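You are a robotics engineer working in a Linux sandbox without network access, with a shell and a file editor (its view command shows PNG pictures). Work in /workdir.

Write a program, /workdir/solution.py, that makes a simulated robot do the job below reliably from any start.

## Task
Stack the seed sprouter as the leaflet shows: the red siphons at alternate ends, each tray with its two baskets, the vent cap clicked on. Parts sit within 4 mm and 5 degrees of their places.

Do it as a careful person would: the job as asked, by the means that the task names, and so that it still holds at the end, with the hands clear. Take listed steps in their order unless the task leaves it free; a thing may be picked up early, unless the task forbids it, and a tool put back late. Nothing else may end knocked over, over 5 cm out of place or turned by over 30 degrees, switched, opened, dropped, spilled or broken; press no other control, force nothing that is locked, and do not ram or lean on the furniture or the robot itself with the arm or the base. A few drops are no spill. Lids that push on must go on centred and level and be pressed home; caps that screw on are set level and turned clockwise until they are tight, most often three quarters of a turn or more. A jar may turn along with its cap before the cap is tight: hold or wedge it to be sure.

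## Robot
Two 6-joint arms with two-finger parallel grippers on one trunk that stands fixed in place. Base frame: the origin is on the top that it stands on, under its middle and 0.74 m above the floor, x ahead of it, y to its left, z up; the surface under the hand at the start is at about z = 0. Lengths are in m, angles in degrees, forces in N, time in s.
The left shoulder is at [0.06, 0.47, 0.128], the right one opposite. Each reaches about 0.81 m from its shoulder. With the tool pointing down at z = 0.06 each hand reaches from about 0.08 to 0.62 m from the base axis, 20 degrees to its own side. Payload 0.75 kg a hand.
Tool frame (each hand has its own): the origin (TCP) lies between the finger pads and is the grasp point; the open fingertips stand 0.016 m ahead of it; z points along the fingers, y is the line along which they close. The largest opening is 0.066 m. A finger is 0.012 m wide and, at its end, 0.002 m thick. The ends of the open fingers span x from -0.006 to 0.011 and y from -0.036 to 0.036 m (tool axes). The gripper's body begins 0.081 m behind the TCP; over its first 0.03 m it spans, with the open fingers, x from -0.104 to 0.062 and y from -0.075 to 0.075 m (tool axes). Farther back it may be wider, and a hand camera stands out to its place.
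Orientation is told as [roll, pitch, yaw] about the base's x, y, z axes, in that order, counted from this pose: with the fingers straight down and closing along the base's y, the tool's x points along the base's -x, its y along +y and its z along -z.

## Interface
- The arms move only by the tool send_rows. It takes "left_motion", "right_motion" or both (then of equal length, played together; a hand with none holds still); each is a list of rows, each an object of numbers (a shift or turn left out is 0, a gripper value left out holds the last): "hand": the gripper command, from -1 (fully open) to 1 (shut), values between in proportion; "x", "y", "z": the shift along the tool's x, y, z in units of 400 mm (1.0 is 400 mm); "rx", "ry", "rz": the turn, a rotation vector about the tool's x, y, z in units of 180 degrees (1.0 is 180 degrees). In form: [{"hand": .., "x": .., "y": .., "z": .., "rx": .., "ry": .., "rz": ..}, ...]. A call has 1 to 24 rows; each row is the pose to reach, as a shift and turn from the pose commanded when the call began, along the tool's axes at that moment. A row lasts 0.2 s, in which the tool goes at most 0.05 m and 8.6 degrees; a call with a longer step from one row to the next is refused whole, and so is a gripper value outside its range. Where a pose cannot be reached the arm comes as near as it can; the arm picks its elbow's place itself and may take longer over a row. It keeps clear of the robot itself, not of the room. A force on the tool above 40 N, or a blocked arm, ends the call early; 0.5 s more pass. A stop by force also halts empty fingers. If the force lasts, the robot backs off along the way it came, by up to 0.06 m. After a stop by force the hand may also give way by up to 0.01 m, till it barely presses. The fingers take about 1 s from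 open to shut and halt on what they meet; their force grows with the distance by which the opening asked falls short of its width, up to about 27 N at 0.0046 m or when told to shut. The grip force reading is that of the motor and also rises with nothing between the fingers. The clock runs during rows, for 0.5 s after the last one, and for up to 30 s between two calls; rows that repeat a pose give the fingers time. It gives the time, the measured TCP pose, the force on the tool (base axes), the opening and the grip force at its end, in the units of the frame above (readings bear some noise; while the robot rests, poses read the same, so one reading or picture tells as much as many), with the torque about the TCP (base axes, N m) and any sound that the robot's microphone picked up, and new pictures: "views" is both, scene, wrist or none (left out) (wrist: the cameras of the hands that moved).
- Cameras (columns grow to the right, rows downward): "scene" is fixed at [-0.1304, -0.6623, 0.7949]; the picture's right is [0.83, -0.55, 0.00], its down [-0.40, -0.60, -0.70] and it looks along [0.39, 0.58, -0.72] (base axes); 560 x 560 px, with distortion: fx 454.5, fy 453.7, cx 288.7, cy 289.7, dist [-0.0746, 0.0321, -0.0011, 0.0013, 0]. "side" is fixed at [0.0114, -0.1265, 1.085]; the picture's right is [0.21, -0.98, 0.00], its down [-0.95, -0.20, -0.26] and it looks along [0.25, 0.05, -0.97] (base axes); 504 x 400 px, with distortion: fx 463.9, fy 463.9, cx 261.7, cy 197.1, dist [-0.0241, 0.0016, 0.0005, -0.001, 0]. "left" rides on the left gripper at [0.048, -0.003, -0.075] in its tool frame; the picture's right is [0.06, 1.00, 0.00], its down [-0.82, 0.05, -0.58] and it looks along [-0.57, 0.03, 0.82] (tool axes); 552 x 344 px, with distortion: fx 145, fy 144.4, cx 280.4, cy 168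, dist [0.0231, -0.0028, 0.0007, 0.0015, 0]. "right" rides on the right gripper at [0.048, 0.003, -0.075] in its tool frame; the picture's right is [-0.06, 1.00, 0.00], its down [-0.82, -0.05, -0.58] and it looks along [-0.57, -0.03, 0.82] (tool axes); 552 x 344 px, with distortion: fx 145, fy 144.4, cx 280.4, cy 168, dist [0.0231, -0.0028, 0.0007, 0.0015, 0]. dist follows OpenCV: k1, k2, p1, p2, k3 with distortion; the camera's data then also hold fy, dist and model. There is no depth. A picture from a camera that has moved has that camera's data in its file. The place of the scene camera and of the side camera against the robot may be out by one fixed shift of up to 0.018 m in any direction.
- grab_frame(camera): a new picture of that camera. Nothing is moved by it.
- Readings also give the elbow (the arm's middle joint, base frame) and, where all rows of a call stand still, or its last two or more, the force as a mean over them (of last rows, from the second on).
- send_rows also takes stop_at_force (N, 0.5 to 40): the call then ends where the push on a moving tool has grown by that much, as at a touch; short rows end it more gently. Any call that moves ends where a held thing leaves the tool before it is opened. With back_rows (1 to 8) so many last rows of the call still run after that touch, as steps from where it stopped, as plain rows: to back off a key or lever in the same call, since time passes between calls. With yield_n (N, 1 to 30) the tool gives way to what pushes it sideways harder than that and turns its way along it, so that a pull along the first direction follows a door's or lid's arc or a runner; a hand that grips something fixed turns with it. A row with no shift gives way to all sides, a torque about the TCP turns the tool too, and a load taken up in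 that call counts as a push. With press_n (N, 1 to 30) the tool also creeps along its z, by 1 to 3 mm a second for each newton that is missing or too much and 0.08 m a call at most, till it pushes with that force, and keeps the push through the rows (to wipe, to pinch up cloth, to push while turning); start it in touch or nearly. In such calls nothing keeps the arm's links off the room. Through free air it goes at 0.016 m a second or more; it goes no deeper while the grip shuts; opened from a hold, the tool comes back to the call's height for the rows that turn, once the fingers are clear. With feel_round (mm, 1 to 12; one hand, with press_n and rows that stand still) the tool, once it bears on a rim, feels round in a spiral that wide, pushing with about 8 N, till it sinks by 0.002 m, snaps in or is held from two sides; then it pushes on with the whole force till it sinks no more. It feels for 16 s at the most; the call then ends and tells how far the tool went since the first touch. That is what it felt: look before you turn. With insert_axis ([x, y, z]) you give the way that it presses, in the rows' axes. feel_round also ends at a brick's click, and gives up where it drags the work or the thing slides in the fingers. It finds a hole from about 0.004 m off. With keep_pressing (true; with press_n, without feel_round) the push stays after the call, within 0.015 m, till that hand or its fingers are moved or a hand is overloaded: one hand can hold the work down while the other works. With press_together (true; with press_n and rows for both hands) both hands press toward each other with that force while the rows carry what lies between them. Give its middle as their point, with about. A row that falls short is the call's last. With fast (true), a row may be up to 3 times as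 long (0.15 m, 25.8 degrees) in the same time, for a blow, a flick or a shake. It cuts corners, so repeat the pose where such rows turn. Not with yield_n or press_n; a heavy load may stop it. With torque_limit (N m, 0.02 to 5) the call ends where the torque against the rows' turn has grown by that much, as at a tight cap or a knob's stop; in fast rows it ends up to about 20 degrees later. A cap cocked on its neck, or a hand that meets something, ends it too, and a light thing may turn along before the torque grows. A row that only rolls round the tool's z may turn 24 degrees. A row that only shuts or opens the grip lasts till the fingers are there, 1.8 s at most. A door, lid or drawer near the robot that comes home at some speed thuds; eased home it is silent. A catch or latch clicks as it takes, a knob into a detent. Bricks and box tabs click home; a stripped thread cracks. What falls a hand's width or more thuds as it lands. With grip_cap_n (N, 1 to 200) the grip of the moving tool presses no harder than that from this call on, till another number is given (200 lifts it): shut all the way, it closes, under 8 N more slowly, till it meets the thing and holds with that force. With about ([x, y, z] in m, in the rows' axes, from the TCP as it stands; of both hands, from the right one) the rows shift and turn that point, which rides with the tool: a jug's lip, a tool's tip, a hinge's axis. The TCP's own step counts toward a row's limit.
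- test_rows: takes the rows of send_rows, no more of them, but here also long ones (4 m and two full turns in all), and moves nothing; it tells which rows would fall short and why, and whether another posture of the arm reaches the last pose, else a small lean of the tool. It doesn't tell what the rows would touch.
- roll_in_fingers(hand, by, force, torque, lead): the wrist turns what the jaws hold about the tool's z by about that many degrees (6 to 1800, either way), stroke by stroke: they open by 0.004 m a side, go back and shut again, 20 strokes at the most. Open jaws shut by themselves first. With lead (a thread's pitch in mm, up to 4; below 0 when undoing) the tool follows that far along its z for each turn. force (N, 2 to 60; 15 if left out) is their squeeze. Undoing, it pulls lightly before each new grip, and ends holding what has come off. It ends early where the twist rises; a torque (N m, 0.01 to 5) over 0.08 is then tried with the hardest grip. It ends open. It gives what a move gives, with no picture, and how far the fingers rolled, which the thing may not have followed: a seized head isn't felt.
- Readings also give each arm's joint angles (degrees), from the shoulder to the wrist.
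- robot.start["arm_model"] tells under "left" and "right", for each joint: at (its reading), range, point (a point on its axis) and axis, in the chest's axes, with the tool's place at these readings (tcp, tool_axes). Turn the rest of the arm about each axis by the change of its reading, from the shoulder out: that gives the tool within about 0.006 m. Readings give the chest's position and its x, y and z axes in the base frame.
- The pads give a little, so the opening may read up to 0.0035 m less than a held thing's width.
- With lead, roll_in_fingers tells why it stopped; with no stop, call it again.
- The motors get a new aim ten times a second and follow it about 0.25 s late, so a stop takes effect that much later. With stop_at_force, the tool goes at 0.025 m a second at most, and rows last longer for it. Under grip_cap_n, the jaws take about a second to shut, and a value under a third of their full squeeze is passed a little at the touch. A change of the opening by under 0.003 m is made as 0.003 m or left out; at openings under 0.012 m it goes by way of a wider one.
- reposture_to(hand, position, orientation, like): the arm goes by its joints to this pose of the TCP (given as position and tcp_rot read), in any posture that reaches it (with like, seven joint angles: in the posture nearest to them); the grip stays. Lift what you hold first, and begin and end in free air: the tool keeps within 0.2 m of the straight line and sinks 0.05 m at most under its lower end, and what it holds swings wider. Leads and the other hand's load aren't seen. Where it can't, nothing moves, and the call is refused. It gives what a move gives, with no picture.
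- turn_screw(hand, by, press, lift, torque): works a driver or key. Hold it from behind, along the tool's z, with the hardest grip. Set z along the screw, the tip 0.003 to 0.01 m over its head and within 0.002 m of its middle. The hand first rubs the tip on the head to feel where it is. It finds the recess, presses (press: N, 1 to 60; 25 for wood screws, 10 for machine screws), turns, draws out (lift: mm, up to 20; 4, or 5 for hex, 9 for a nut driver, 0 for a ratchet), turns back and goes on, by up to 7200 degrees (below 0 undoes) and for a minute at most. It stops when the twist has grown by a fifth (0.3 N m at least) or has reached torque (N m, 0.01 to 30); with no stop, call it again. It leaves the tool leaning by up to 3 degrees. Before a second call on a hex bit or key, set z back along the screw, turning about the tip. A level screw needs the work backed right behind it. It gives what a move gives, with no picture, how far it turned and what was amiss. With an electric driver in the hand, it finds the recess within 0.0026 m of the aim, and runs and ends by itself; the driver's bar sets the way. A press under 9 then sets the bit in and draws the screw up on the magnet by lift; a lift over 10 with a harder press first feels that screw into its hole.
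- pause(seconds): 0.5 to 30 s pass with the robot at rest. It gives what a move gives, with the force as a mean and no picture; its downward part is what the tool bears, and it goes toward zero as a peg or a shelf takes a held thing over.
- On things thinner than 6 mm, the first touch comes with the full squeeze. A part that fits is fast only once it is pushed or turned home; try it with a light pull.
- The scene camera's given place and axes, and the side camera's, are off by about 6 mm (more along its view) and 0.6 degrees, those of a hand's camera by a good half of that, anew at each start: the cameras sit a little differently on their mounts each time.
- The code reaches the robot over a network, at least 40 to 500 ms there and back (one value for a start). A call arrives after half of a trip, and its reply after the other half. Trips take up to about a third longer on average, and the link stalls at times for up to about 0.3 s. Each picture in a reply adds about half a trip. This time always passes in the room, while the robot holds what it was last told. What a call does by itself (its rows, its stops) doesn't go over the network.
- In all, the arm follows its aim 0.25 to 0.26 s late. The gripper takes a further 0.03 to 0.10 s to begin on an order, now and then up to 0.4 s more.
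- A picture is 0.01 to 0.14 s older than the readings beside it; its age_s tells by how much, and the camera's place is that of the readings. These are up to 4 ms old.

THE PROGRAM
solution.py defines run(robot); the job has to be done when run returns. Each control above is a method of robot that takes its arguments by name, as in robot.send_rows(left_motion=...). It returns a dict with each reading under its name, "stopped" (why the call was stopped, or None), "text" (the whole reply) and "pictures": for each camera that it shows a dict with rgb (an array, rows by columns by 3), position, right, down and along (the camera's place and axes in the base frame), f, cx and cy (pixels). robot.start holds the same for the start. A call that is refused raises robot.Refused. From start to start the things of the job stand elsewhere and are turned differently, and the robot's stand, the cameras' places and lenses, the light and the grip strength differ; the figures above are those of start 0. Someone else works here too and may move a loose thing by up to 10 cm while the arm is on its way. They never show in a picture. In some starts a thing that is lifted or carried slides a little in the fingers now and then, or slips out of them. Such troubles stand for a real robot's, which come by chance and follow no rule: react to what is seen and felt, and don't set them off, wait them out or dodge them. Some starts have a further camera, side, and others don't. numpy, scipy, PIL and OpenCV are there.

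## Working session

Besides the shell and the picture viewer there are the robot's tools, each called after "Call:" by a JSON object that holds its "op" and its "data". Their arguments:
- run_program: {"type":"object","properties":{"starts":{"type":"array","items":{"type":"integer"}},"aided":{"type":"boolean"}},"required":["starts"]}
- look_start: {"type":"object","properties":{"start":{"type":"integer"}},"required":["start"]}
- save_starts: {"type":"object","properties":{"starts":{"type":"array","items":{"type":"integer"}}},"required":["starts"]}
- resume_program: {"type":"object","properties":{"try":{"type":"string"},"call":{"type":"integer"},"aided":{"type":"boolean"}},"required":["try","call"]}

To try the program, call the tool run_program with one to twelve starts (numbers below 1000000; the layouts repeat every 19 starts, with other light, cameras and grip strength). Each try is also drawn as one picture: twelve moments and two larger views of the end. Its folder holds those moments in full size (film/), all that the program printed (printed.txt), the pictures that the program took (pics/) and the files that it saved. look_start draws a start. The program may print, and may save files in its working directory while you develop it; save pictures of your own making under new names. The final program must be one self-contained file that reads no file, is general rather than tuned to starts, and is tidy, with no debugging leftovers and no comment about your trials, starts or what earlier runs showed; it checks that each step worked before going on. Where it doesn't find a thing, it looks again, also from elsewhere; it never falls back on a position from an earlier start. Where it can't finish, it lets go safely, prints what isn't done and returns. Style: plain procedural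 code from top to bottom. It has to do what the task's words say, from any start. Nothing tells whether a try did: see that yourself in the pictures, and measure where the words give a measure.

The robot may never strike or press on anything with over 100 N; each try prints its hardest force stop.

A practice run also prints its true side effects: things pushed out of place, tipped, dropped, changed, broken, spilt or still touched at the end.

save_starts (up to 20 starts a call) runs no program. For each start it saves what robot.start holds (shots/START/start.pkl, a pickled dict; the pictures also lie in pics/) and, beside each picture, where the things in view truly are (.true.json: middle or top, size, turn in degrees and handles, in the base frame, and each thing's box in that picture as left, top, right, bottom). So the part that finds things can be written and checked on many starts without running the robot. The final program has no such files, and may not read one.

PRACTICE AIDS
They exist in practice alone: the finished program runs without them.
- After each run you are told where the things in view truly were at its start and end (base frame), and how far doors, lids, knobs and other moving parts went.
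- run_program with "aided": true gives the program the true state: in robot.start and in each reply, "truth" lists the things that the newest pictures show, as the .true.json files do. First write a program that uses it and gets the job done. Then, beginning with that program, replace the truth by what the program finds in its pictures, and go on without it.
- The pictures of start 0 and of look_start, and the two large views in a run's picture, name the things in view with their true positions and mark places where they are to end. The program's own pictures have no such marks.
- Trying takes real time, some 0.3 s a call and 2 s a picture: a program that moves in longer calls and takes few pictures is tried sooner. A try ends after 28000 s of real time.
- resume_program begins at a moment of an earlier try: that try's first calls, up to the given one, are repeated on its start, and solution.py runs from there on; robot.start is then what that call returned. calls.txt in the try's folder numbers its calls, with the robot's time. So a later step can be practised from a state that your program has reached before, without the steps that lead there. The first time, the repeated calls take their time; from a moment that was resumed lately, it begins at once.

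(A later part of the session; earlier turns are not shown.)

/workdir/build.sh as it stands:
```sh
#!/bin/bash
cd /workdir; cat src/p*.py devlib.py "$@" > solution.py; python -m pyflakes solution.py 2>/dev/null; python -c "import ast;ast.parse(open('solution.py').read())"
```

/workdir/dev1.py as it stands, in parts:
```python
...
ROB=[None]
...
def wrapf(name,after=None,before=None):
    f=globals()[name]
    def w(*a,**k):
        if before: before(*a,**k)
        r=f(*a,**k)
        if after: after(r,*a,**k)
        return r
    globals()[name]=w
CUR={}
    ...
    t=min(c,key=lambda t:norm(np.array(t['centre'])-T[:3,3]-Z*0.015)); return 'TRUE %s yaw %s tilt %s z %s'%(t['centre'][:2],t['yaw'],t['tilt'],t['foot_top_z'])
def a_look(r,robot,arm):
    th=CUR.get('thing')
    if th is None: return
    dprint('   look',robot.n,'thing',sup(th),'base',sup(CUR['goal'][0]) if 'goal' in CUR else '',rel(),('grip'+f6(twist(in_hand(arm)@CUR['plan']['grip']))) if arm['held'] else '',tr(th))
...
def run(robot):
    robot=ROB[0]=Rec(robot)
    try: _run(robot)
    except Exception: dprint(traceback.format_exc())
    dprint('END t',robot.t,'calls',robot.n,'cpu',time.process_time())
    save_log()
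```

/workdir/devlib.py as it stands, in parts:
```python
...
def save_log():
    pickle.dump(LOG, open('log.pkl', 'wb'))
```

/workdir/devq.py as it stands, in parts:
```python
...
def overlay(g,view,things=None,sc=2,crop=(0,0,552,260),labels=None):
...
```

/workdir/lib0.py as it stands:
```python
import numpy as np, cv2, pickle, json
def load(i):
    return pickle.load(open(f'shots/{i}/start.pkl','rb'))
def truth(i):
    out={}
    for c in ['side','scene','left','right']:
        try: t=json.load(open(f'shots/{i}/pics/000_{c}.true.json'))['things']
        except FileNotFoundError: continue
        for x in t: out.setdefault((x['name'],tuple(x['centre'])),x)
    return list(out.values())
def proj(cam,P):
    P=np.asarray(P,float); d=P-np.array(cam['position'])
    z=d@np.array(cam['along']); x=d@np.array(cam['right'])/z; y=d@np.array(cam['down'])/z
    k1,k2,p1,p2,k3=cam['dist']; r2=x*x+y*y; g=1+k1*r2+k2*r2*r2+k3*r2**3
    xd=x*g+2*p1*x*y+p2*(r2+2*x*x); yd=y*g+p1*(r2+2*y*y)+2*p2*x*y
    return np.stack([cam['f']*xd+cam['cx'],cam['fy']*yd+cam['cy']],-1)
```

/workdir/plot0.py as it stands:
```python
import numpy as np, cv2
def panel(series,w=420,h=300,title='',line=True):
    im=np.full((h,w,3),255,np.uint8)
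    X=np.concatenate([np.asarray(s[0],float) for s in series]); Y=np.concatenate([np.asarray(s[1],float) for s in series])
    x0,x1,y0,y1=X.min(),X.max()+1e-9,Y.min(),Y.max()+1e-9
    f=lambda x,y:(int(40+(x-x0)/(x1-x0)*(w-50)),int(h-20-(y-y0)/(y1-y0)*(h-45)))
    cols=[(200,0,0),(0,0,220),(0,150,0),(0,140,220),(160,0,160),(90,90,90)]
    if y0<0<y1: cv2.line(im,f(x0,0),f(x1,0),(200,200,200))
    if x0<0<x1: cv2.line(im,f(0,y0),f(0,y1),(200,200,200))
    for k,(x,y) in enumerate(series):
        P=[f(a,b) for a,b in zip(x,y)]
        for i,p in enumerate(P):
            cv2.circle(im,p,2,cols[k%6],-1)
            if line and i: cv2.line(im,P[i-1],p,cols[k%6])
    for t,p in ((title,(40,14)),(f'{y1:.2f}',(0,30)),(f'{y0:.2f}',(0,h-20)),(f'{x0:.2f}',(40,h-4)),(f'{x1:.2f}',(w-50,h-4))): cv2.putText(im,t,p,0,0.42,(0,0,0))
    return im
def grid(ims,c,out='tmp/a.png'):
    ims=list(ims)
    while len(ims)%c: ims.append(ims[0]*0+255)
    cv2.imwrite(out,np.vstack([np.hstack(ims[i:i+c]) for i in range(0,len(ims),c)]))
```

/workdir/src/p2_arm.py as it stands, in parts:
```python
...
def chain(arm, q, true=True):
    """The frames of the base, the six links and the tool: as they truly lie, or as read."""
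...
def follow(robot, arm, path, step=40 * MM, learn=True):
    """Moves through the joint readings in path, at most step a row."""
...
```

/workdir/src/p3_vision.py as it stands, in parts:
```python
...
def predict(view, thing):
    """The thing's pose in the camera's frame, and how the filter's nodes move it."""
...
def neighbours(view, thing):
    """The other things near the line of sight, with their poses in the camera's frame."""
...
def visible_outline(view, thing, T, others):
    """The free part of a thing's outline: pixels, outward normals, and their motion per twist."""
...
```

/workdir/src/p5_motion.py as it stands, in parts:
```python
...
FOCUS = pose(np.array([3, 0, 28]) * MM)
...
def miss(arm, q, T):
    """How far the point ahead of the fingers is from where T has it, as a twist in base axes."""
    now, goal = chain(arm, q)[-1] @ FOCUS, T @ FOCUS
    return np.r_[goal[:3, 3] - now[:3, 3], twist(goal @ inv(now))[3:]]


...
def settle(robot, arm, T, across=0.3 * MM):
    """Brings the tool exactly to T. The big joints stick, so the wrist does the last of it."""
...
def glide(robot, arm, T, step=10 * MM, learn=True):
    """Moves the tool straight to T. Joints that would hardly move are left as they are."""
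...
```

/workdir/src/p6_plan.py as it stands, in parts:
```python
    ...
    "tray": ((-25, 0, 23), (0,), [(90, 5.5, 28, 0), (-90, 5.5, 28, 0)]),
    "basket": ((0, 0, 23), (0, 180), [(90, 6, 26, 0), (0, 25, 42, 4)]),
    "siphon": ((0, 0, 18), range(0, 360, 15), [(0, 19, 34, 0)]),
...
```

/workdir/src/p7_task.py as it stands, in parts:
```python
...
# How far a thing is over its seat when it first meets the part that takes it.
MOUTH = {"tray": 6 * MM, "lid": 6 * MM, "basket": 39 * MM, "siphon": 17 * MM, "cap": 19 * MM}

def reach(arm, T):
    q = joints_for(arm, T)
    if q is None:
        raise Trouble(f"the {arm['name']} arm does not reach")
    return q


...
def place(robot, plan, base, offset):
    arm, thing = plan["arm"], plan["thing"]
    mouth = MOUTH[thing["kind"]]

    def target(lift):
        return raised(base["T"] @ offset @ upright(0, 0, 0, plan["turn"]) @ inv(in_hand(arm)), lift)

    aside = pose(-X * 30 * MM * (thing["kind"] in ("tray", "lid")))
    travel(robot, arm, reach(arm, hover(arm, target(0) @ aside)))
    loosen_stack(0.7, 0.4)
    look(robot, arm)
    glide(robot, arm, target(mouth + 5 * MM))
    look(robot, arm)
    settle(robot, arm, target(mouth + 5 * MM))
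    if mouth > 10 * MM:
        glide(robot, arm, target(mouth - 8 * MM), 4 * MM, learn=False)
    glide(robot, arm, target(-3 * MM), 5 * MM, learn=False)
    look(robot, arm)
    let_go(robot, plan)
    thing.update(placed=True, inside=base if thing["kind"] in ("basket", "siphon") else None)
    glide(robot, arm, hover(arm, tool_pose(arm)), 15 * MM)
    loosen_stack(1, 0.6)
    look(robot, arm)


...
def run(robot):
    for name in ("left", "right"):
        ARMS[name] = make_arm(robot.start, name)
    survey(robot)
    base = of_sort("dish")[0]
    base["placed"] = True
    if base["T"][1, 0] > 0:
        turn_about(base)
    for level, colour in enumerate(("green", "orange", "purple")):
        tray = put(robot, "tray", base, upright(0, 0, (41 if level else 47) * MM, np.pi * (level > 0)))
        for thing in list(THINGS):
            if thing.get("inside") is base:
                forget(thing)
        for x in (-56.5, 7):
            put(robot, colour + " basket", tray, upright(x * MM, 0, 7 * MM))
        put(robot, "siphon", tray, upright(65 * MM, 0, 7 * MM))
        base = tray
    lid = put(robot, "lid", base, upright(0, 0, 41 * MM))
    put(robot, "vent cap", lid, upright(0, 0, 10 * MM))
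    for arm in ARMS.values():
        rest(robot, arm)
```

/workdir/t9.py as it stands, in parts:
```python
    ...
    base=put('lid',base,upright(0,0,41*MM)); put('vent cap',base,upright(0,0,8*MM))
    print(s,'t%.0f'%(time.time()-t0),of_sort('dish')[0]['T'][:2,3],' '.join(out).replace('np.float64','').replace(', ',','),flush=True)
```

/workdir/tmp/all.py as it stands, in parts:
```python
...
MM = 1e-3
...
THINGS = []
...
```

View /workdir/tmp/a.png

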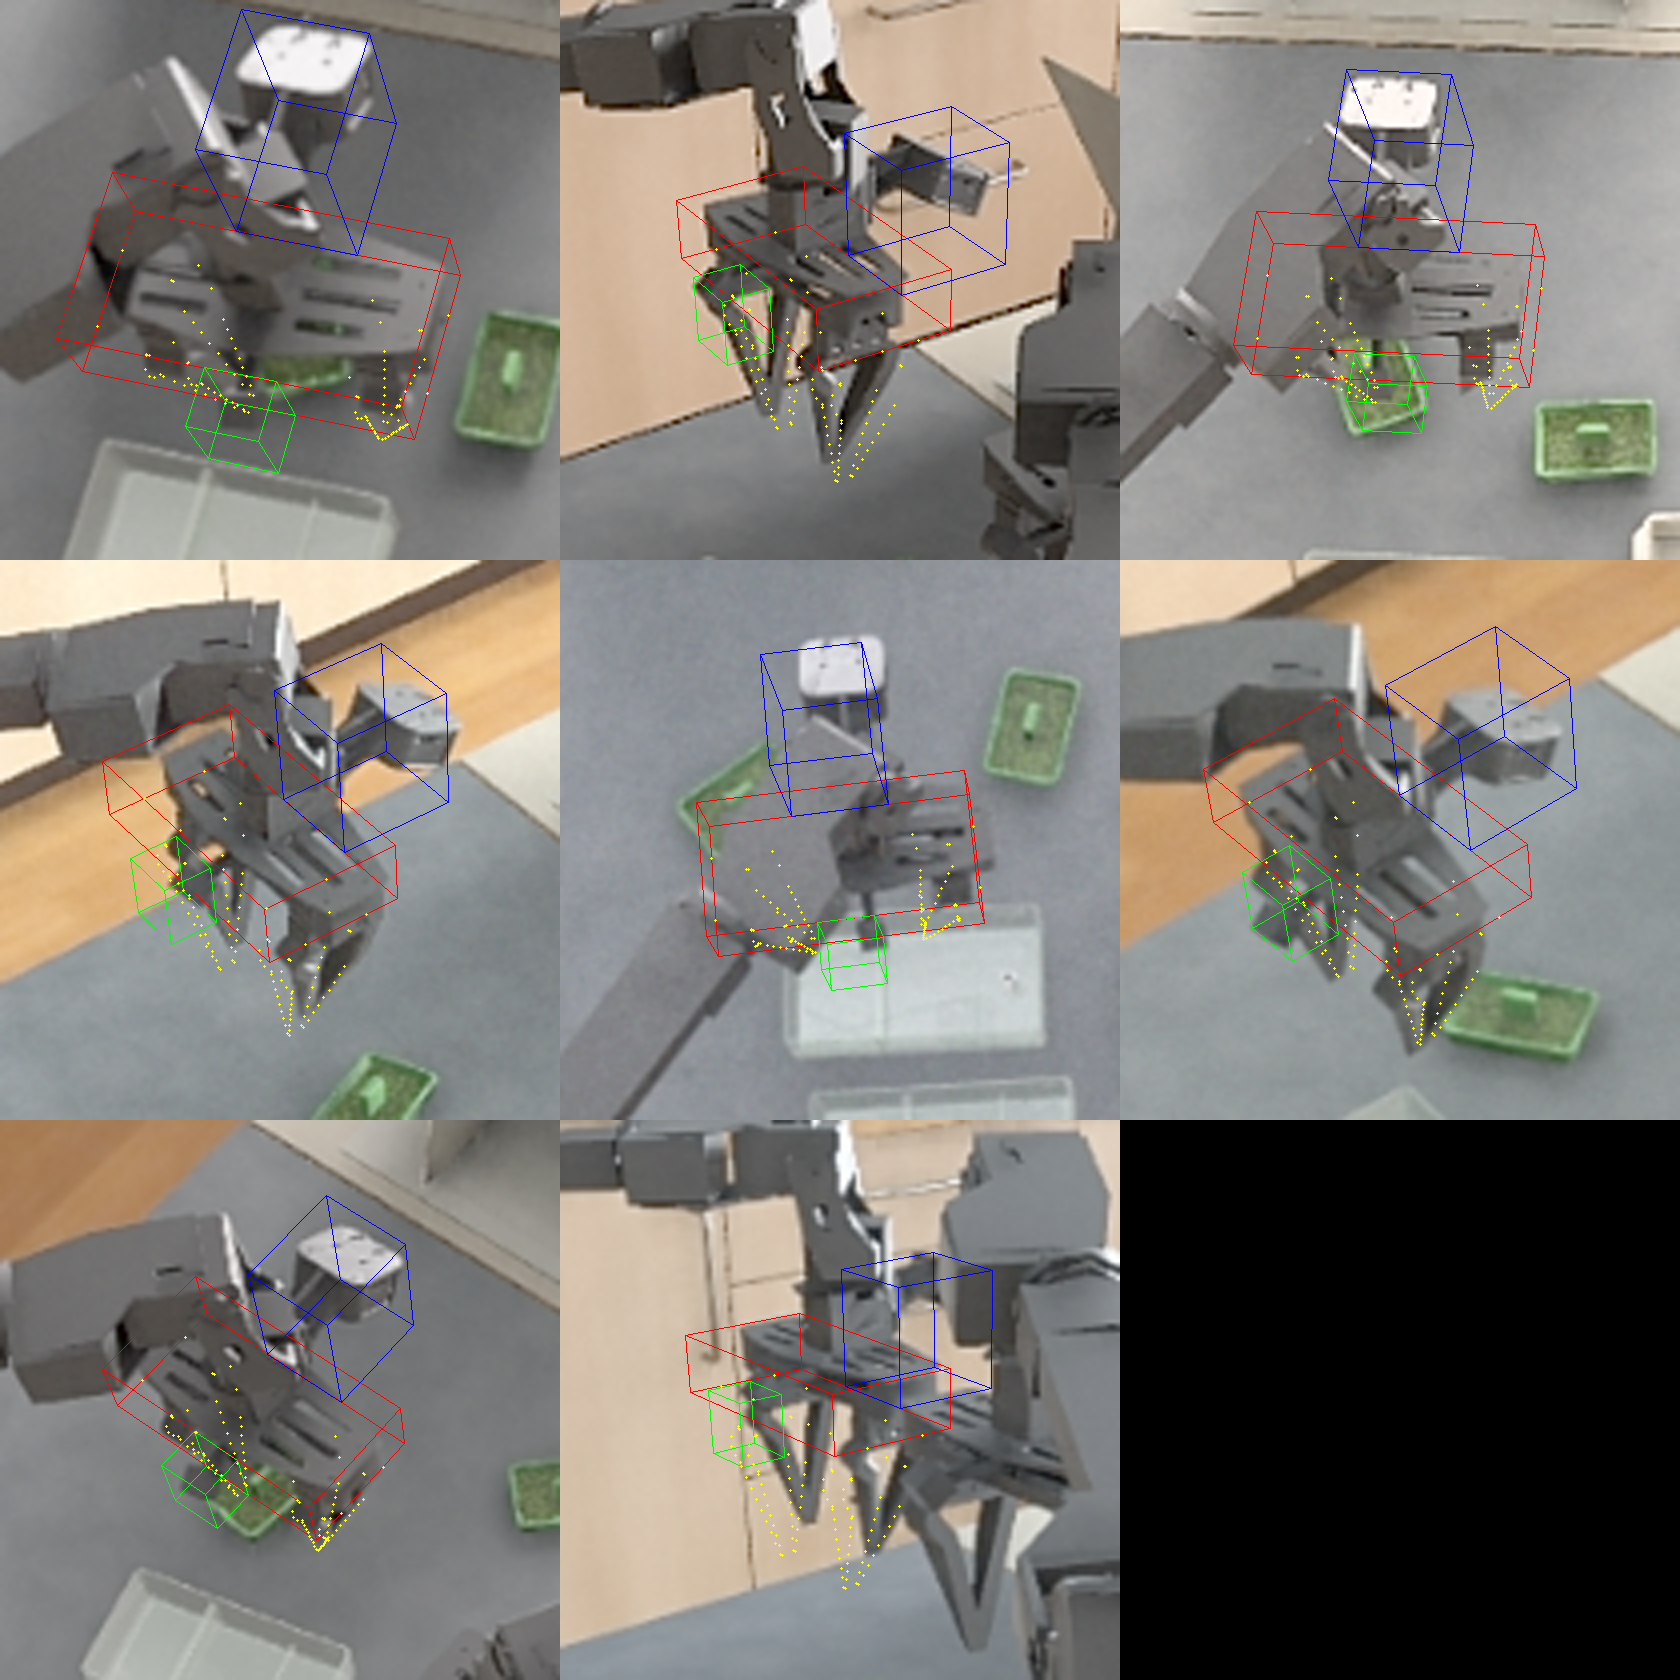

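```bash
cd /workdir && export OMP_NUM_THREADS=1 && python - <<'E'
s=open('dev1.py').read()
s=s.replace('''def a_look(r,robot,arm):
''','''def overlay(view,sc=2):
    im=cv2.resize(view['lens']['rgb'][...,::-1],None,fx=sc,fy=sc,interpolation=cv2.INTER_CUBIC)
    for t in THINGS:
        if not t['shape'] or t['hand'] not in (None,view['arm']): continue
        T=predict(view,t)[0]
        if T[2,3]<0.02 or norm(T[:3,3])>0.45: continue
        uv=visible_outline(view,t,T,neighbours(view,t))[0]
        for u in uv:
            x,y=np.round((u+0.5)*sc-0.5).astype(int); im[y,x]=(255,0,0) if t['hand'] else (0,255,255) if t['channel']!='pale' else (0,0,255)
        if len(uv) and t.get('fit'): cv2.putText(im,'%.2f'%t['fit']['support'],tuple((uv.mean(0)*sc).astype(int).tolist()),0,0.4,(255,0,255))
    cv2.putText(im,str(ROB[0].n),(5,15),0,0.5,(0,255,0))
    return im[:240*sc]
MOVES=[]
def b_follow(robot,arm,path,*a,**k): CUR['f']=dict(arm=arm['name'],q0=arm['q'].copy(),o0=arm['order'].copy(),w0=arm['way'].copy(),goal=path[-1].copy(),n=len(path),held=arm['held']['kind'] if arm['held'] else None,trim=arm['trim'].copy(),args=(a,k))
def a_follow(r,robot,arm,path,*a,**k): MOVES.append(dict(CUR['f'],q1=arm['q'].copy(),o1=arm['order'].copy(),w1=arm['way'].copy(),call=robot.n))
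wrapf('follow',a_follow,b_follow)
def a_look(r,robot,arm):
    cv2.imwrite('ov_%03d.png'%robot.n,overlay(r))
''')
s=s.replace("    save_log()","    save_log(); pickle.dump(MOVES,open('moves.pkl','wb'))")
open('dev1.py','w').write(s)
p='src/p6_plan.py'; s=open(p).read()
s=s.replace("[(90, 6, 26, 0), (0, 25, 42, 4)]","[(90, 7, 26, 0), (0, 21, 38, 4)]")
open(p,'w').write(s)
p='src/p7_task.py'; s=open(p).read()
s=s.replace("0, 7 * MM))","0, 9 * MM))").replace('"basket": 39 * MM, "siphon": 17 * MM','"basket": 37 * MM, "siphon": 15 * MM')
s=s.replace('''    settle(robot, arm, target(mouth + 5 * MM))
    if mouth > 10 * MM:
        glide(robot, arm, target(mouth - 8 * MM), 4 * MM, learn=False)
    glide(robot, arm, target(-3 * MM), 5 * MM, learn=False)
''','''    settle(robot, arm, swung(arm, target(mouth - 2 * MM), 7 * MM))
    dip(robot, arm, target(max(mouth - 10 * MM, -4 * MM)))
    if mouth > 10 * MM:
        glide(robot, arm, target(-4 * MM), 5 * MM, learn=False)
''')
open(p,'w').write(s)
p='src/p5_motion.py'; s=open(p).read()
s+='''def swung(arm, T, lift):
    """The pose from which the shoulder alone brings the tool down by lift to T."""
    q = reach(arm, T)
    q[1] -= lift / norm((T @ FOCUS)[:2, 3] - arm["shoulder"][:2])
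    return chain(arm, q)[-1]


def dip(robot, arm, T):
    """Lowers the tool to the height of T by the shoulder alone, so that it cannot stray."""
    q = arm["q"].copy()
    q[1] -= miss(arm, q, T)[2] / norm((T @ FOCUS)[:2, 3] - arm["shoulder"][:2])
    follow(robot, arm, [q], 3 * MM, learn=False)


'''
open(p,'w').write(s)
E
./build.sh dev1.py
```

```text
(no output)
```

Call:
{"op": "run_program", "data": {"starts": [2,17,10], "aided": true}}

```text
start 2: the program ran to its end; ended at 424 s after 272 calls; force stops 0; side effects: none; picture: runs/011_start2/film.png
truly, at the start (base frame, m): sprouter dish middle [0.316, -0.013, 0.026], turned -88.0 degrees; sprouter tray middle [0.226, 0.231, 0.023], turned -95.0 degrees; siphon cap middle [0.226, 0.022, 0.015], turned 97.0 degrees; green seed basket middle [0.511, 0.349, 0.015], turned 31.0 degrees; green seed basket middle [0.539, 0.137, 0.015], turned -109.0 degrees; sprouter tray middle [0.264, -0.261, 0.023], turned -92.0 degrees; siphon cap middle [0.175, 0.101, 0.015], turned 140.0 degrees; orange seed basket middle [0.468, 0.027, 0.015], turned -174.0 degrees; orange seed basket middle [0.467, -0.076, 0.015], turned -83.0 degrees; sprouter tray middle [0.353, 0.239, 0.023], turned -95.0 degrees; siphon cap middle [0.114, 0.082, 0.015], turned 154.0 degrees; purple seed basket middle [0.481, -0.244, 0.015], turned -9.0 degrees; purple seed basket middle [0.468, -0.409, 0.015], turned -64.0 degrees; sprouter lid middle [0.38, -0.221, 0.014], turned -87.0 degrees; vent cap middle [0.192, -0.057, 0.011], turned -179.0 degrees; sprouter leaflet middle [0.644, -0.189, 0.133], turned -89.0 degrees
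truly, at the end (base frame, m): sprouter dish middle [0.316, -0.013, 0.026], turned -88.0 degrees; sprouter tray middle [0.315, -0.013, 0.07], turned -88.0 degrees; siphon cap middle [0.226, 0.022, 0.015], turned 97.0 degrees; green seed basket middle [0.315, 0.042, 0.071], turned 92.0 degrees; green seed basket middle [0.317, -0.02, 0.071], turned -88.0 degrees; sprouter tray middle [0.315, -0.013, 0.111], turned 92.0 degrees; siphon cap middle [0.17, 0.159, 0.015], turned 140.0 degrees; orange seed basket middle [0.314, -0.005, 0.112], turned -89.0 degrees; orange seed basket middle [0.316, -0.068, 0.112], turned 92.0 degrees; sprouter tray middle [0.353, 0.239, 0.023], turned -95.0 degrees; siphon cap middle [0.318, -0.076, 0.071], turned 2.0 degrees; purple seed basket middle [0.481, -0.244, 0.015], turned -9.0 degrees; purple seed basket middle [0.468, -0.409, 0.015], turned -64.0 degrees; sprouter lid middle [0.38, -0.221, 0.014], turned -87.0 degrees; vent cap middle [0.192, -0.057, 0.011], turned -179.0 degrees

start 17: the program ran to its end; ended at 683 s after 439 calls; force stops 0; side effects: none; picture: runs/011_start17/film.png
truly, at the start (base frame, m): sprouter dish middle [0.282, 0.023, 0.026], turned -85.0 degrees; sprouter tray middle [0.139, 0.251, 0.023], turned -31.0 degrees; siphon cap middle [0.118, 0.095, 0.015], turned -129.0 degrees; green seed basket middle [0.55, 0.312, 0.015], turned 59.0 degrees; green seed basket middle [0.533, 0.153, 0.015], turned -105.0 degrees; sprouter tray middle [0.13, -0.206, 0.023], turned -147.0 degrees; siphon cap middle [0.092, -0.084, 0.015], turned 131.0 degrees; orange seed basket middle [0.424, 0.117, 0.015], turned 10.0 degrees; orange seed basket middle [0.425, -0.012, 0.015],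 turned -23.0 degrees; sprouter tray middle [0.33, 0.291, 0.023], turned -88.0 degrees; siphon cap middle [0.162, 0.099, 0.015], turned -104.0 degrees; purple seed basket middle [0.451, -0.148, 0.015], turned 8.0 degrees; purple seed basket middle [0.415, -0.378, 0.015], turned 151.0 degrees; sprouter lid middle [0.306, -0.204, 0.014], turned -100.0 degrees; vent cap middle [0.098, -0.032, 0.011], turned 145.0 degrees; sprouter leaflet middle [0.604, -0.24, 0.133], turned -90.0 degrees
truly, at the end (base frame, m): sprouter dish middle [0.282, 0.023, 0.026], turned -85.0 degrees; sprouter tray middle [0.282, 0.024, 0.152], turned -85.0 degrees; siphon cap middle [0.276, 0.088, 0.112], turned 109.0 degrees; green seed basket middle [0.279, 0.078, 0.071], turned -86.0 degrees; green seed basket middle [0.281, 0.017, 0.071], turned -85.0 degrees; sprouter tray middle [0.282, 0.024, 0.111], turned 95.0 degrees; siphon cap middle [0.287, -0.038, 0.153], turned -62.0 degrees; orange seed basket middle [0.288, -0.033, 0.112], turned 95.0 degrees; orange seed basket middle [0.282, 0.03, 0.112], turned -85.0 degrees; sprouter tray middle [0.282, 0.023, 0.07], turned -85.0 degrees; siphon cap middle [0.287, -0.041, 0.071], turned 168.0 degrees; purple seed basket middle [0.278, 0.081, 0.153], turned 95.0 degrees; purple seed basket middle [0.283, 0.018, 0.153], turned 95.0 degrees; sprouter lid middle [0.282, 0.025, 0.184], turned 95.0 degrees; vent cap middle [0.098, -0.032, 0.011], turned 145.0 degrees; sprouter leaflet middle [0.604, -0.24, 0.133], turned -90.0 degrees

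start 10: the program ran to its end; ended at 397 s after 264 calls; force stops 0; side effects: none; picture: runs/011_start10/film.png
truly, at the start (base frame, m): sprouter dish middle [0.272, 0.034, 0.026], turned -85.0 degrees; sprouter tray middle [0.138, 0.258, 0.023], turned -20.0 degrees; siphon cap middle [0.152, 0.149, 0.015], turned -132.0 degrees; green seed basket middle [0.448, 0.372, 0.015], turned -86.0 degrees; green seed basket middle [0.49, 0.207, 0.015], turned -18.0 degrees; sprouter tray middle [0.151, -0.218, 0.023], turned -63.0 degrees; siphon cap middle [0.141, 0.073, 0.015], turned 4.0 degrees; orange seed basket middle [0.464, 0.085, 0.015], turned -156.0 degrees; orange seed basket middle [0.398, -0.03, 0.015], turned -14.0 degrees; sprouter tray middle [0.325, 0.251, 0.023], turned -85.0 degrees; siphon cap middle [0.114, 0.016, 0.015], turned 28.0 degrees; purple seed basket middle [0.415, -0.174, 0.015], turned -4.0 degrees; purple seed basket middle [0.353, -0.389, 0.015], turned -84.0 degrees; sprouter lid middle [0.311, -0.185, 0.014], turned -91.0 degrees; vent cap middle [0.145, -0.055, 0.011], turned 68.0 degrees; sprouter leaflet middle [0.604, -0.24, 0.133], turned -90.0 degrees
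truly, at the end (base frame, m): sprouter dish middle [0.272, 0.034, 0.026], turned -85.0 degrees; sprouter tray middle [0.271, 0.033, 0.111], turned 95.0 degrees; siphon cap middle [0.219, 0.178, 0.015], turned -143.0 degrees; green seed basket middle [0.265, 0.088, 0.071], turned 96.0 degrees; green seed basket middle [0.271, 0.026, 0.071], turned 95.0 degrees; sprouter tray middle [0.151, -0.218, 0.023], turned -63.0 degrees; siphon cap middle [0.277, -0.029, 0.071], turned -95.0 degrees; orange seed basket middle [0.276, -0.022, 0.112], turned -85.0 degrees; orange seed basket middle [0.269, 0.04, 0.112], turned -84.0 degrees; sprouter tray middle [0.271, 0.034, 0.07], turned -85.0 degrees; siphon cap middle [0.114, 0.016, 0.015], turned 28.0 degrees; purple seed basket middle [0.415, -0.174, 0.015], turned -4.0 degrees; purple seed basket middle [0.353, -0.389, 0.015], turned -84.0 degrees; sprouter lid middle [0.311, -0.185, 0.014], turned -91.0 degrees; vent cap middle [0.145, -0.055, 0.011], turned 68.0 degrees
```

```bash
cd /workdir && export OMP_NUM_THREADS=1 && for s in 2 10 17; do grep -B5 -A0 -h "^Traceback" runs/011_start$s/dbg.txt | cut -c1-200; grep -h "Trouble:" runs/011_start$s/dbg.txt; done; awk '/^PICK/{print substr($0,1,100)} /PLACE/{p=1} /^PICK/{p=0} p&&/settle|look/{print substr($0,1,190)}' runs/011_start17/dbg.txt | sed 's/np.float64//g' | grep -v "^PICK.*xx" | awk '/^PICK/{k=($2=="tray"||$2=="lid"||$2=="siphon")} k'
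```

```text
   look 267 thing 0.00/1.00 base    TRUE [0.17, 0.159] yaw 140.0 tilt 0 z [0.0, 0.029]
   settle 1 [ -0.1  -2.0  -1.8 | -0.1  -0.0   0.0] -> [  1.1  -0.3   0.8 | -0.1  -0.4  -0.0]
   glide 269 [  0.2   2.4  -2.3 |  0.1  -0.3   0.1] F [2.2, -2.9, 3.7]
   settle 2 [  0.2   2.4  -2.3 |  0.1  -0.3   0.1] -> [ -0.4  -0.3   1.7 | -0.2  -0.0  -0.1]
   grip 0.0 -> 0.0
Traceback (most recent call last):
<run_path>.Trouble: the fingers did not close on the siphon
   glide 258 [  0.4  -0.3  -3.0 | -0.3  -0.1  -0.0] F [-4.2, 5.2, -5.4]
   look 259 thing 0.91/0.59 base 1.00/0.57 rel[  0.8   1.9  -2.0 |  0.2  -0.0   0.1]  TRUE [0.269, 0.04] yaw -84.0 tilt 0 z [0.097, 0.127]
PICK siphon [0.154, 0.156, 0.0] left (0, -8, 0, np.float64(1.3)) call 259 t 377.7
   grip 34.0 -> 33.8
   look 264 thing 0.00/1.00 base    TRUE [0.217, 0.177] yaw -142.0 tilt 0 z [0.0, 0.029]
Traceback (most recent call last):
<run_path>.Trouble: the siphon is not where it was
   grip 34.0 -> 33.5
   glide 437 [ -0.2   0.6  -2.1 | -0.4   0.1   0.4] F [-7.2, -15.5, -8.7]
   look 438 thing 0.93/0.71 base - rel[ -0.3  -0.2   2.3 |  0.8  -0.2   0.4]  TRUE [0.282, 0.025] yaw 95.0 tilt 0 z [0.17, 0.197]
PICK vent cap [0.093, -0.039, -0.0] right (0, 16, np.float64(0.3), np.float64(0.0)) call 438 t 679.7
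   grip 50.0 -> 49.6
Traceback (most recent call last):
<run_path>.Trouble: the right arm has no free way
PICK tray [0.329, 0.282, -0.0] left (90, 0, 0, 0) call 40 t 55.8
   look 52 thing 0.94/0.29 base 1.00/0.49 rel[  2.0  27.7  62.1 |  0.2  -0.1   0.3] grip[ -0.3   0.2   0.7 |  0.1  -0.3   0.0] TRUE [0.311, 0.024] yaw -85.0 tilt 0 z [0.109, 0.156]
   look 54 thing 0.97/0.35 base 0.93/0.41 rel[  1.2   2.5  11.9 | -0.1  -0.0   0.1] grip[ -0.3  -0.3   0.4 | -0.1  -0.4   0.0] TRUE [0.285, 0.023] yaw -85.0 tilt 1 z [0.058, 0.106]
   settle 4 [ -2.1   0.1  -1.0 | -0.7  -0.5  -0.1] -> [  0.2   0.1  -0.4 |  0.1   0.4   0.1]
   look 60 thing 0.97/0.29 base 1.00/0.37 rel[  0.6  -0.6  -0.0 |  0.3   1.1   0.0] grip[ -0.3  -1.7  -0.4 | -1.2  -0.4  -0.2] TRUE [0.282, 0.024] yaw -85.0 tilt 0 z [0.047, 0.093]
   look 63 thing 1.00/0.35 base 1.00/0.37 rel[ -0.5  -0.1  -0.6 |  0.5   0.6   0.1]  TRUE [0.282, 0.024] yaw -85.0 tilt 0 z [0.047, 0.093]
PICK siphon [0.158, 0.089, 0.0] left (0, 8, 0, (1.3)) call 130 t 195.8
   look 148 thing 1.00/0.51 base 1.00/0.42 rel[  1.3   0.8  64.3 |  3.3  -2.5  -0.6] grip[  1.4  -0.7   2.2 |  0.1  -1.6   0.7] TRUE [0.287, -0.043] yaw 167.0 tilt 4 z [0.119, 0.15]
   look 150 thing 1.00/0.20 base 1.00/0.28 rel[ -1.4  -0.3  23.3 |  0.6  -0.8  -0.2] grip[  2.0  -1.1   2.0 | -0.3  -2.3   0.6] TRUE [0.287, -0.041] yaw 168.0 tilt 1 z [0.079, 0.108]
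   settle 7 [  0.8  -2.0  -3.5 |  0.1   0.4   0.2] -> [ -0.2  -0.0   0.7 | -0.1   0.2  -0.1]
   look 160 thing - base 1.00/0.20 rel[ -1.4  -0.3   0.8 | -0.1   0.5  -0.1] grip[  2.0  -1.1   2.2 | -0.3  -2.3   0.6] TRUE [0.287, -0.042] yaw 168.0 tilt 3 z [0.056, 0.086]
   look 163 thing 1.00/1.00 base 0.81/0.34 rel[ -0.4  -0.2   0.6 | -0.7  -0.2  -0.1]  TRUE [0.287, -0.041] yaw 168.0 tilt 0 z [0.056, 0.085]
PICK tray [0.123, -0.214, -0.0] right (90, 0, 0, 0) call 163 t 244.1
   look 184 thing 0.87/0.16 base 1.00/0.37 rel[  1.4  32.0  66.5 | -0.1  -0.6  -0.1] grip[ -2.0   1.3  -0.0 | -0.2  -0.6  -0.1] TRUE [0.248, 0.023] yaw 95.0 tilt 1 z [0.152, 0.202]
   look 186 thing 0.87/0.21 base - rel[ -0.5   0.2   8.4 |  0.0  -0.2   0.2] grip[ -2.0   1.3   0.1 | -0.2  -0.5  -0.1] TRUE [0.281, 0.025] yaw 95.0 tilt 1 z [0.095, 0.143]
   settle 3 [  0.2   0.9   2.8 |  0.6  -0.4  -0.2] -> [  0.2   0.1   0.5 |  0.1  -0.2   0.1]
   look 191 thing 0.84/0.20 base - rel[ -1.1   0.5  -0.0 |  0.4   0.3  -0.2] grip[ -1.9   1.3   0.2 |  0.0  -0.4  -0.1] TRUE [0.281, 0.024] yaw 95.0 tilt 0 z [0.088, 0.134]
   look 194 thing 1.00/0.32 base - rel[  0.7   0.5   0.1 |  0.0   0.6  -0.1]  TRUE [0.281, 0.024] yaw 95.0 tilt 0 z [0.088, 0.134]
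PICK siphon [0.115, 0.087, 0.0] left (0, 0, 0, (1.5)) call 257 t 402.7
   look 271 thing 1.00/0.39 base 0.71/0.28 rel[  0.1   0.8  59.7 | -0.4   0.7   0.2] grip[  0.1  -0.9  -0.6 | -0.3  -1.3  -0.2] TRUE [0.276, 0.087] yaw 109.0 tilt 0 z [0.155, 0.184]
   look 273 thing 1.00/0.21 base 0.62/0.31 rel[  0.3  -0.2  20.4 | -0.4  -0.9   0.4] grip[ -0.3  -1.1   0.0 | -0.6  -0.4  -0.4] TRUE [0.277, 0.087] yaw 109.0 tilt 1 z [0.117, 0.146]
   settle 3 [  0.0  -0.6  -0.6 | -1.8  -0.1  -0.4] -> [ -0.2  -0.0  -0.1 |  0.2   0.1   0.1]
   look 279 thing - base 0.49/0.29 rel[ -0.0  -0.2   0.3 |  0.1  -0.0  -0.1] grip[ -0.3  -1.1  -0.0 | -0.6  -0.4  -0.4] TRUE [0.277, 0.087] yaw 109.0 tilt 0 z [0.097, 0.126]
   look 282 thing 0.93/1.00 base 0.91/0.45 rel[ -1.6   0.0   0.4 |  0.4   0.0  -0.1]  TRUE [0.277, 0.087] yaw 109.0 tilt 0 z [0.097, 0.126]
PICK tray [0.138, 0.244, 0.0] left (-90, 0, (0.1), 0) call 282 t 441.9
   look 296 thing 0.96/0.32 base 1.00/0.36 rel[ -2.1 -28.2  62.9 |  0.0  -0.3  -0.1] grip[  1.7  -1.3  -1.1 | -0.1   0.1   0.0] TRUE [0.253, 0.021] yaw -85.0 tilt 0 z [0.191, 0.238]
   look 298 thing 0.95/0.29 base 1.00/0.08 rel[  1.1  -0.5   8.9 |  0.0  -0.1  -0.1] grip[  1.7  -1.2  -1.2 |  0.0   0.1   0.1] TRUE [0.281, 0.02] yaw -85.0 tilt 0 z [0.137, 0.184]
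   settle 7 [  0.3   1.3   2.0 | -0.6  -0.3   0.1] -> [  1.1  -1.4   1.5 |  0.0   0.2  -0.1]
   look 307 thing 0.96/0.29 base 1.00/0.07 rel[ -2.1  -0.2   0.3 | -0.2  -0.1   0.0] grip[  1.7  -1.2  -1.2 | -0.0  -0.2   0.1] TRUE [0.281, 0.023] yaw -85.0 tilt 0 z [0.129, 0.175]
   look 310 thing 0.91/0.38 base 1.00/0.11 rel[  0.2   0.2   0.3 |  0.1   0.9   0.2]  TRUE [0.282, 0.023] yaw -85.0 tilt 0 z [0.129, 0.175]
PICK siphon [0.086, -0.09, 0.0] right (0, 8, (0.3), (1.4)) call 372 t 581.0
   look 394 thing 1.00/0.51 base 1.00/0.32 rel[  0.1   0.8  66.0 |  3.1  -0.4   0.2] grip[  3.6   0.9   0.1 | -0.9  -3.0   1.1] TRUE [0.286, -0.039] yaw -61.0 tilt 4 z [0.202, 0.233]
   look 396 thing 1.00/0.20 base 1.00/0.23 rel[  1.0   0.3  19.4 |  0.0  -0.9   0.0] grip[  4.0   0.9  -0.1 | -1.0  -3.6   0.7] TRUE [0.286, -0.04] yaw -62.0 tilt 3 z [0.156, 0.186]
   settle 7 [ -0.5   0.7   0.6 |  1.6  -0.3  -0.0] -> [ -0.2   1.6  -0.2 | -0.1   0.0  -0.2]
   look 406 thing - base 1.00/0.18 rel[  0.5   0.1   1.5 |  0.2   0.4  -0.0] grip[  4.1   0.9  -0.3 | -1.0  -3.6   0.7] TRUE [0.286, -0.04] yaw -62.0 tilt 5 z [0.138, 0.169]
   look 409 thing 0.96/1.00 base 1.00/0.32 rel[ -1.4  -0.3   0.1 | -0.6  -0.8  -0.1]  TRUE [0.286, -0.039] yaw -62.0 tilt 0 z [0.138, 0.167]
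PICK lid [0.297, -0.215, 0.0] right (120, -16, 0, (0.1)) call 409 t 634.7
   look 424 thing 0.93/0.60 base 1.00/0.32 rel[ 14.3 -23.9  51.3 |  0.4  -0.2  -0.4] grip[ -0.6  -0.1  -0.4 |  0.1   0.3   0.1] TRUE [0.258, 0.011] yaw 94.0 tilt 1 z [0.221, 0.249]
   look 426 thing 0.94/0.60 base 0.86/0.31 rel[ -0.2  -3.5   9.8 | -0.1  -0.4   0.1] grip[ -0.7  -0.3  -0.4 | -0.2   0.3   0.1] TRUE [0.278, 0.026] yaw 95.0 tilt 0 z [0.179, 0.206]
   settle 7 [  3.3  -0.6   1.3 |  1.1  -0.3  -0.0] -> [ -0.3   0.8  -0.6 | -0.3  -0.2   0.1]
   look 435 thing 0.92/0.61 base - rel[  0.1   0.9   2.6 | -0.2   0.2  -0.2] grip[ -0.7  -0.3  -0.2 | -0.1   0.3   0.1] TRUE [0.283, 0.026] yaw 94.0 tilt 0 z [0.172, 0.2]
   look 438 thing 0.93/0.71 base - rel[ -0.3  -0.2   2.3 |  0.8  -0.2   0.4]  TRUE [0.282, 0.025] yaw 95.0 tilt 0 z [0.17, 0.197]
```

```bash
cd /workdir && export OMP_NUM_THREADS=1 && cat > m1.py <<'E'
from devq import *
from plot0 import *
DEG=np.pi/180
ims=[]
for s in (2,10,17):
    M=[m for m in pickle.load(open(f'runs/{sys.argv[1]}_start{s}/moves.pkl','rb')) if m['arm']=='left' and m['args'][1].get('learn',True) and (len(m['args'][0])<2 or m['args'][0][1])]
    for j in range(6):
        S=[]
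        for w in (1,-1):
          for big in (1,0):
            R=[m for m in M if m['w1'][j]==w and abs(m['q1'][j]-m['q0'][j])>0.03*DEG and (abs(m['goal'][j]-m['q0'][j])>0.6*DEG)==big]
            out=lambda q:[q[0]/DEG,0.306*np.sin(q[1])+0.3*np.sin(q[1]+q[2]),0.3*np.sin(q[1]+q[2]),q[3]/DEG,q[4]/DEG,q[5]/DEG][j]
            if R: S.append(([out(m['q1']) for m in R],[np.clip((m['o1'][j]-m['q1'][j])/DEG,-5,5) for m in R]))
        ims.append(panel(S,360,260,f's{s} j{j}',False))
grid(ims,6)
E
python m1.py 011
```

```text
(no output)
```

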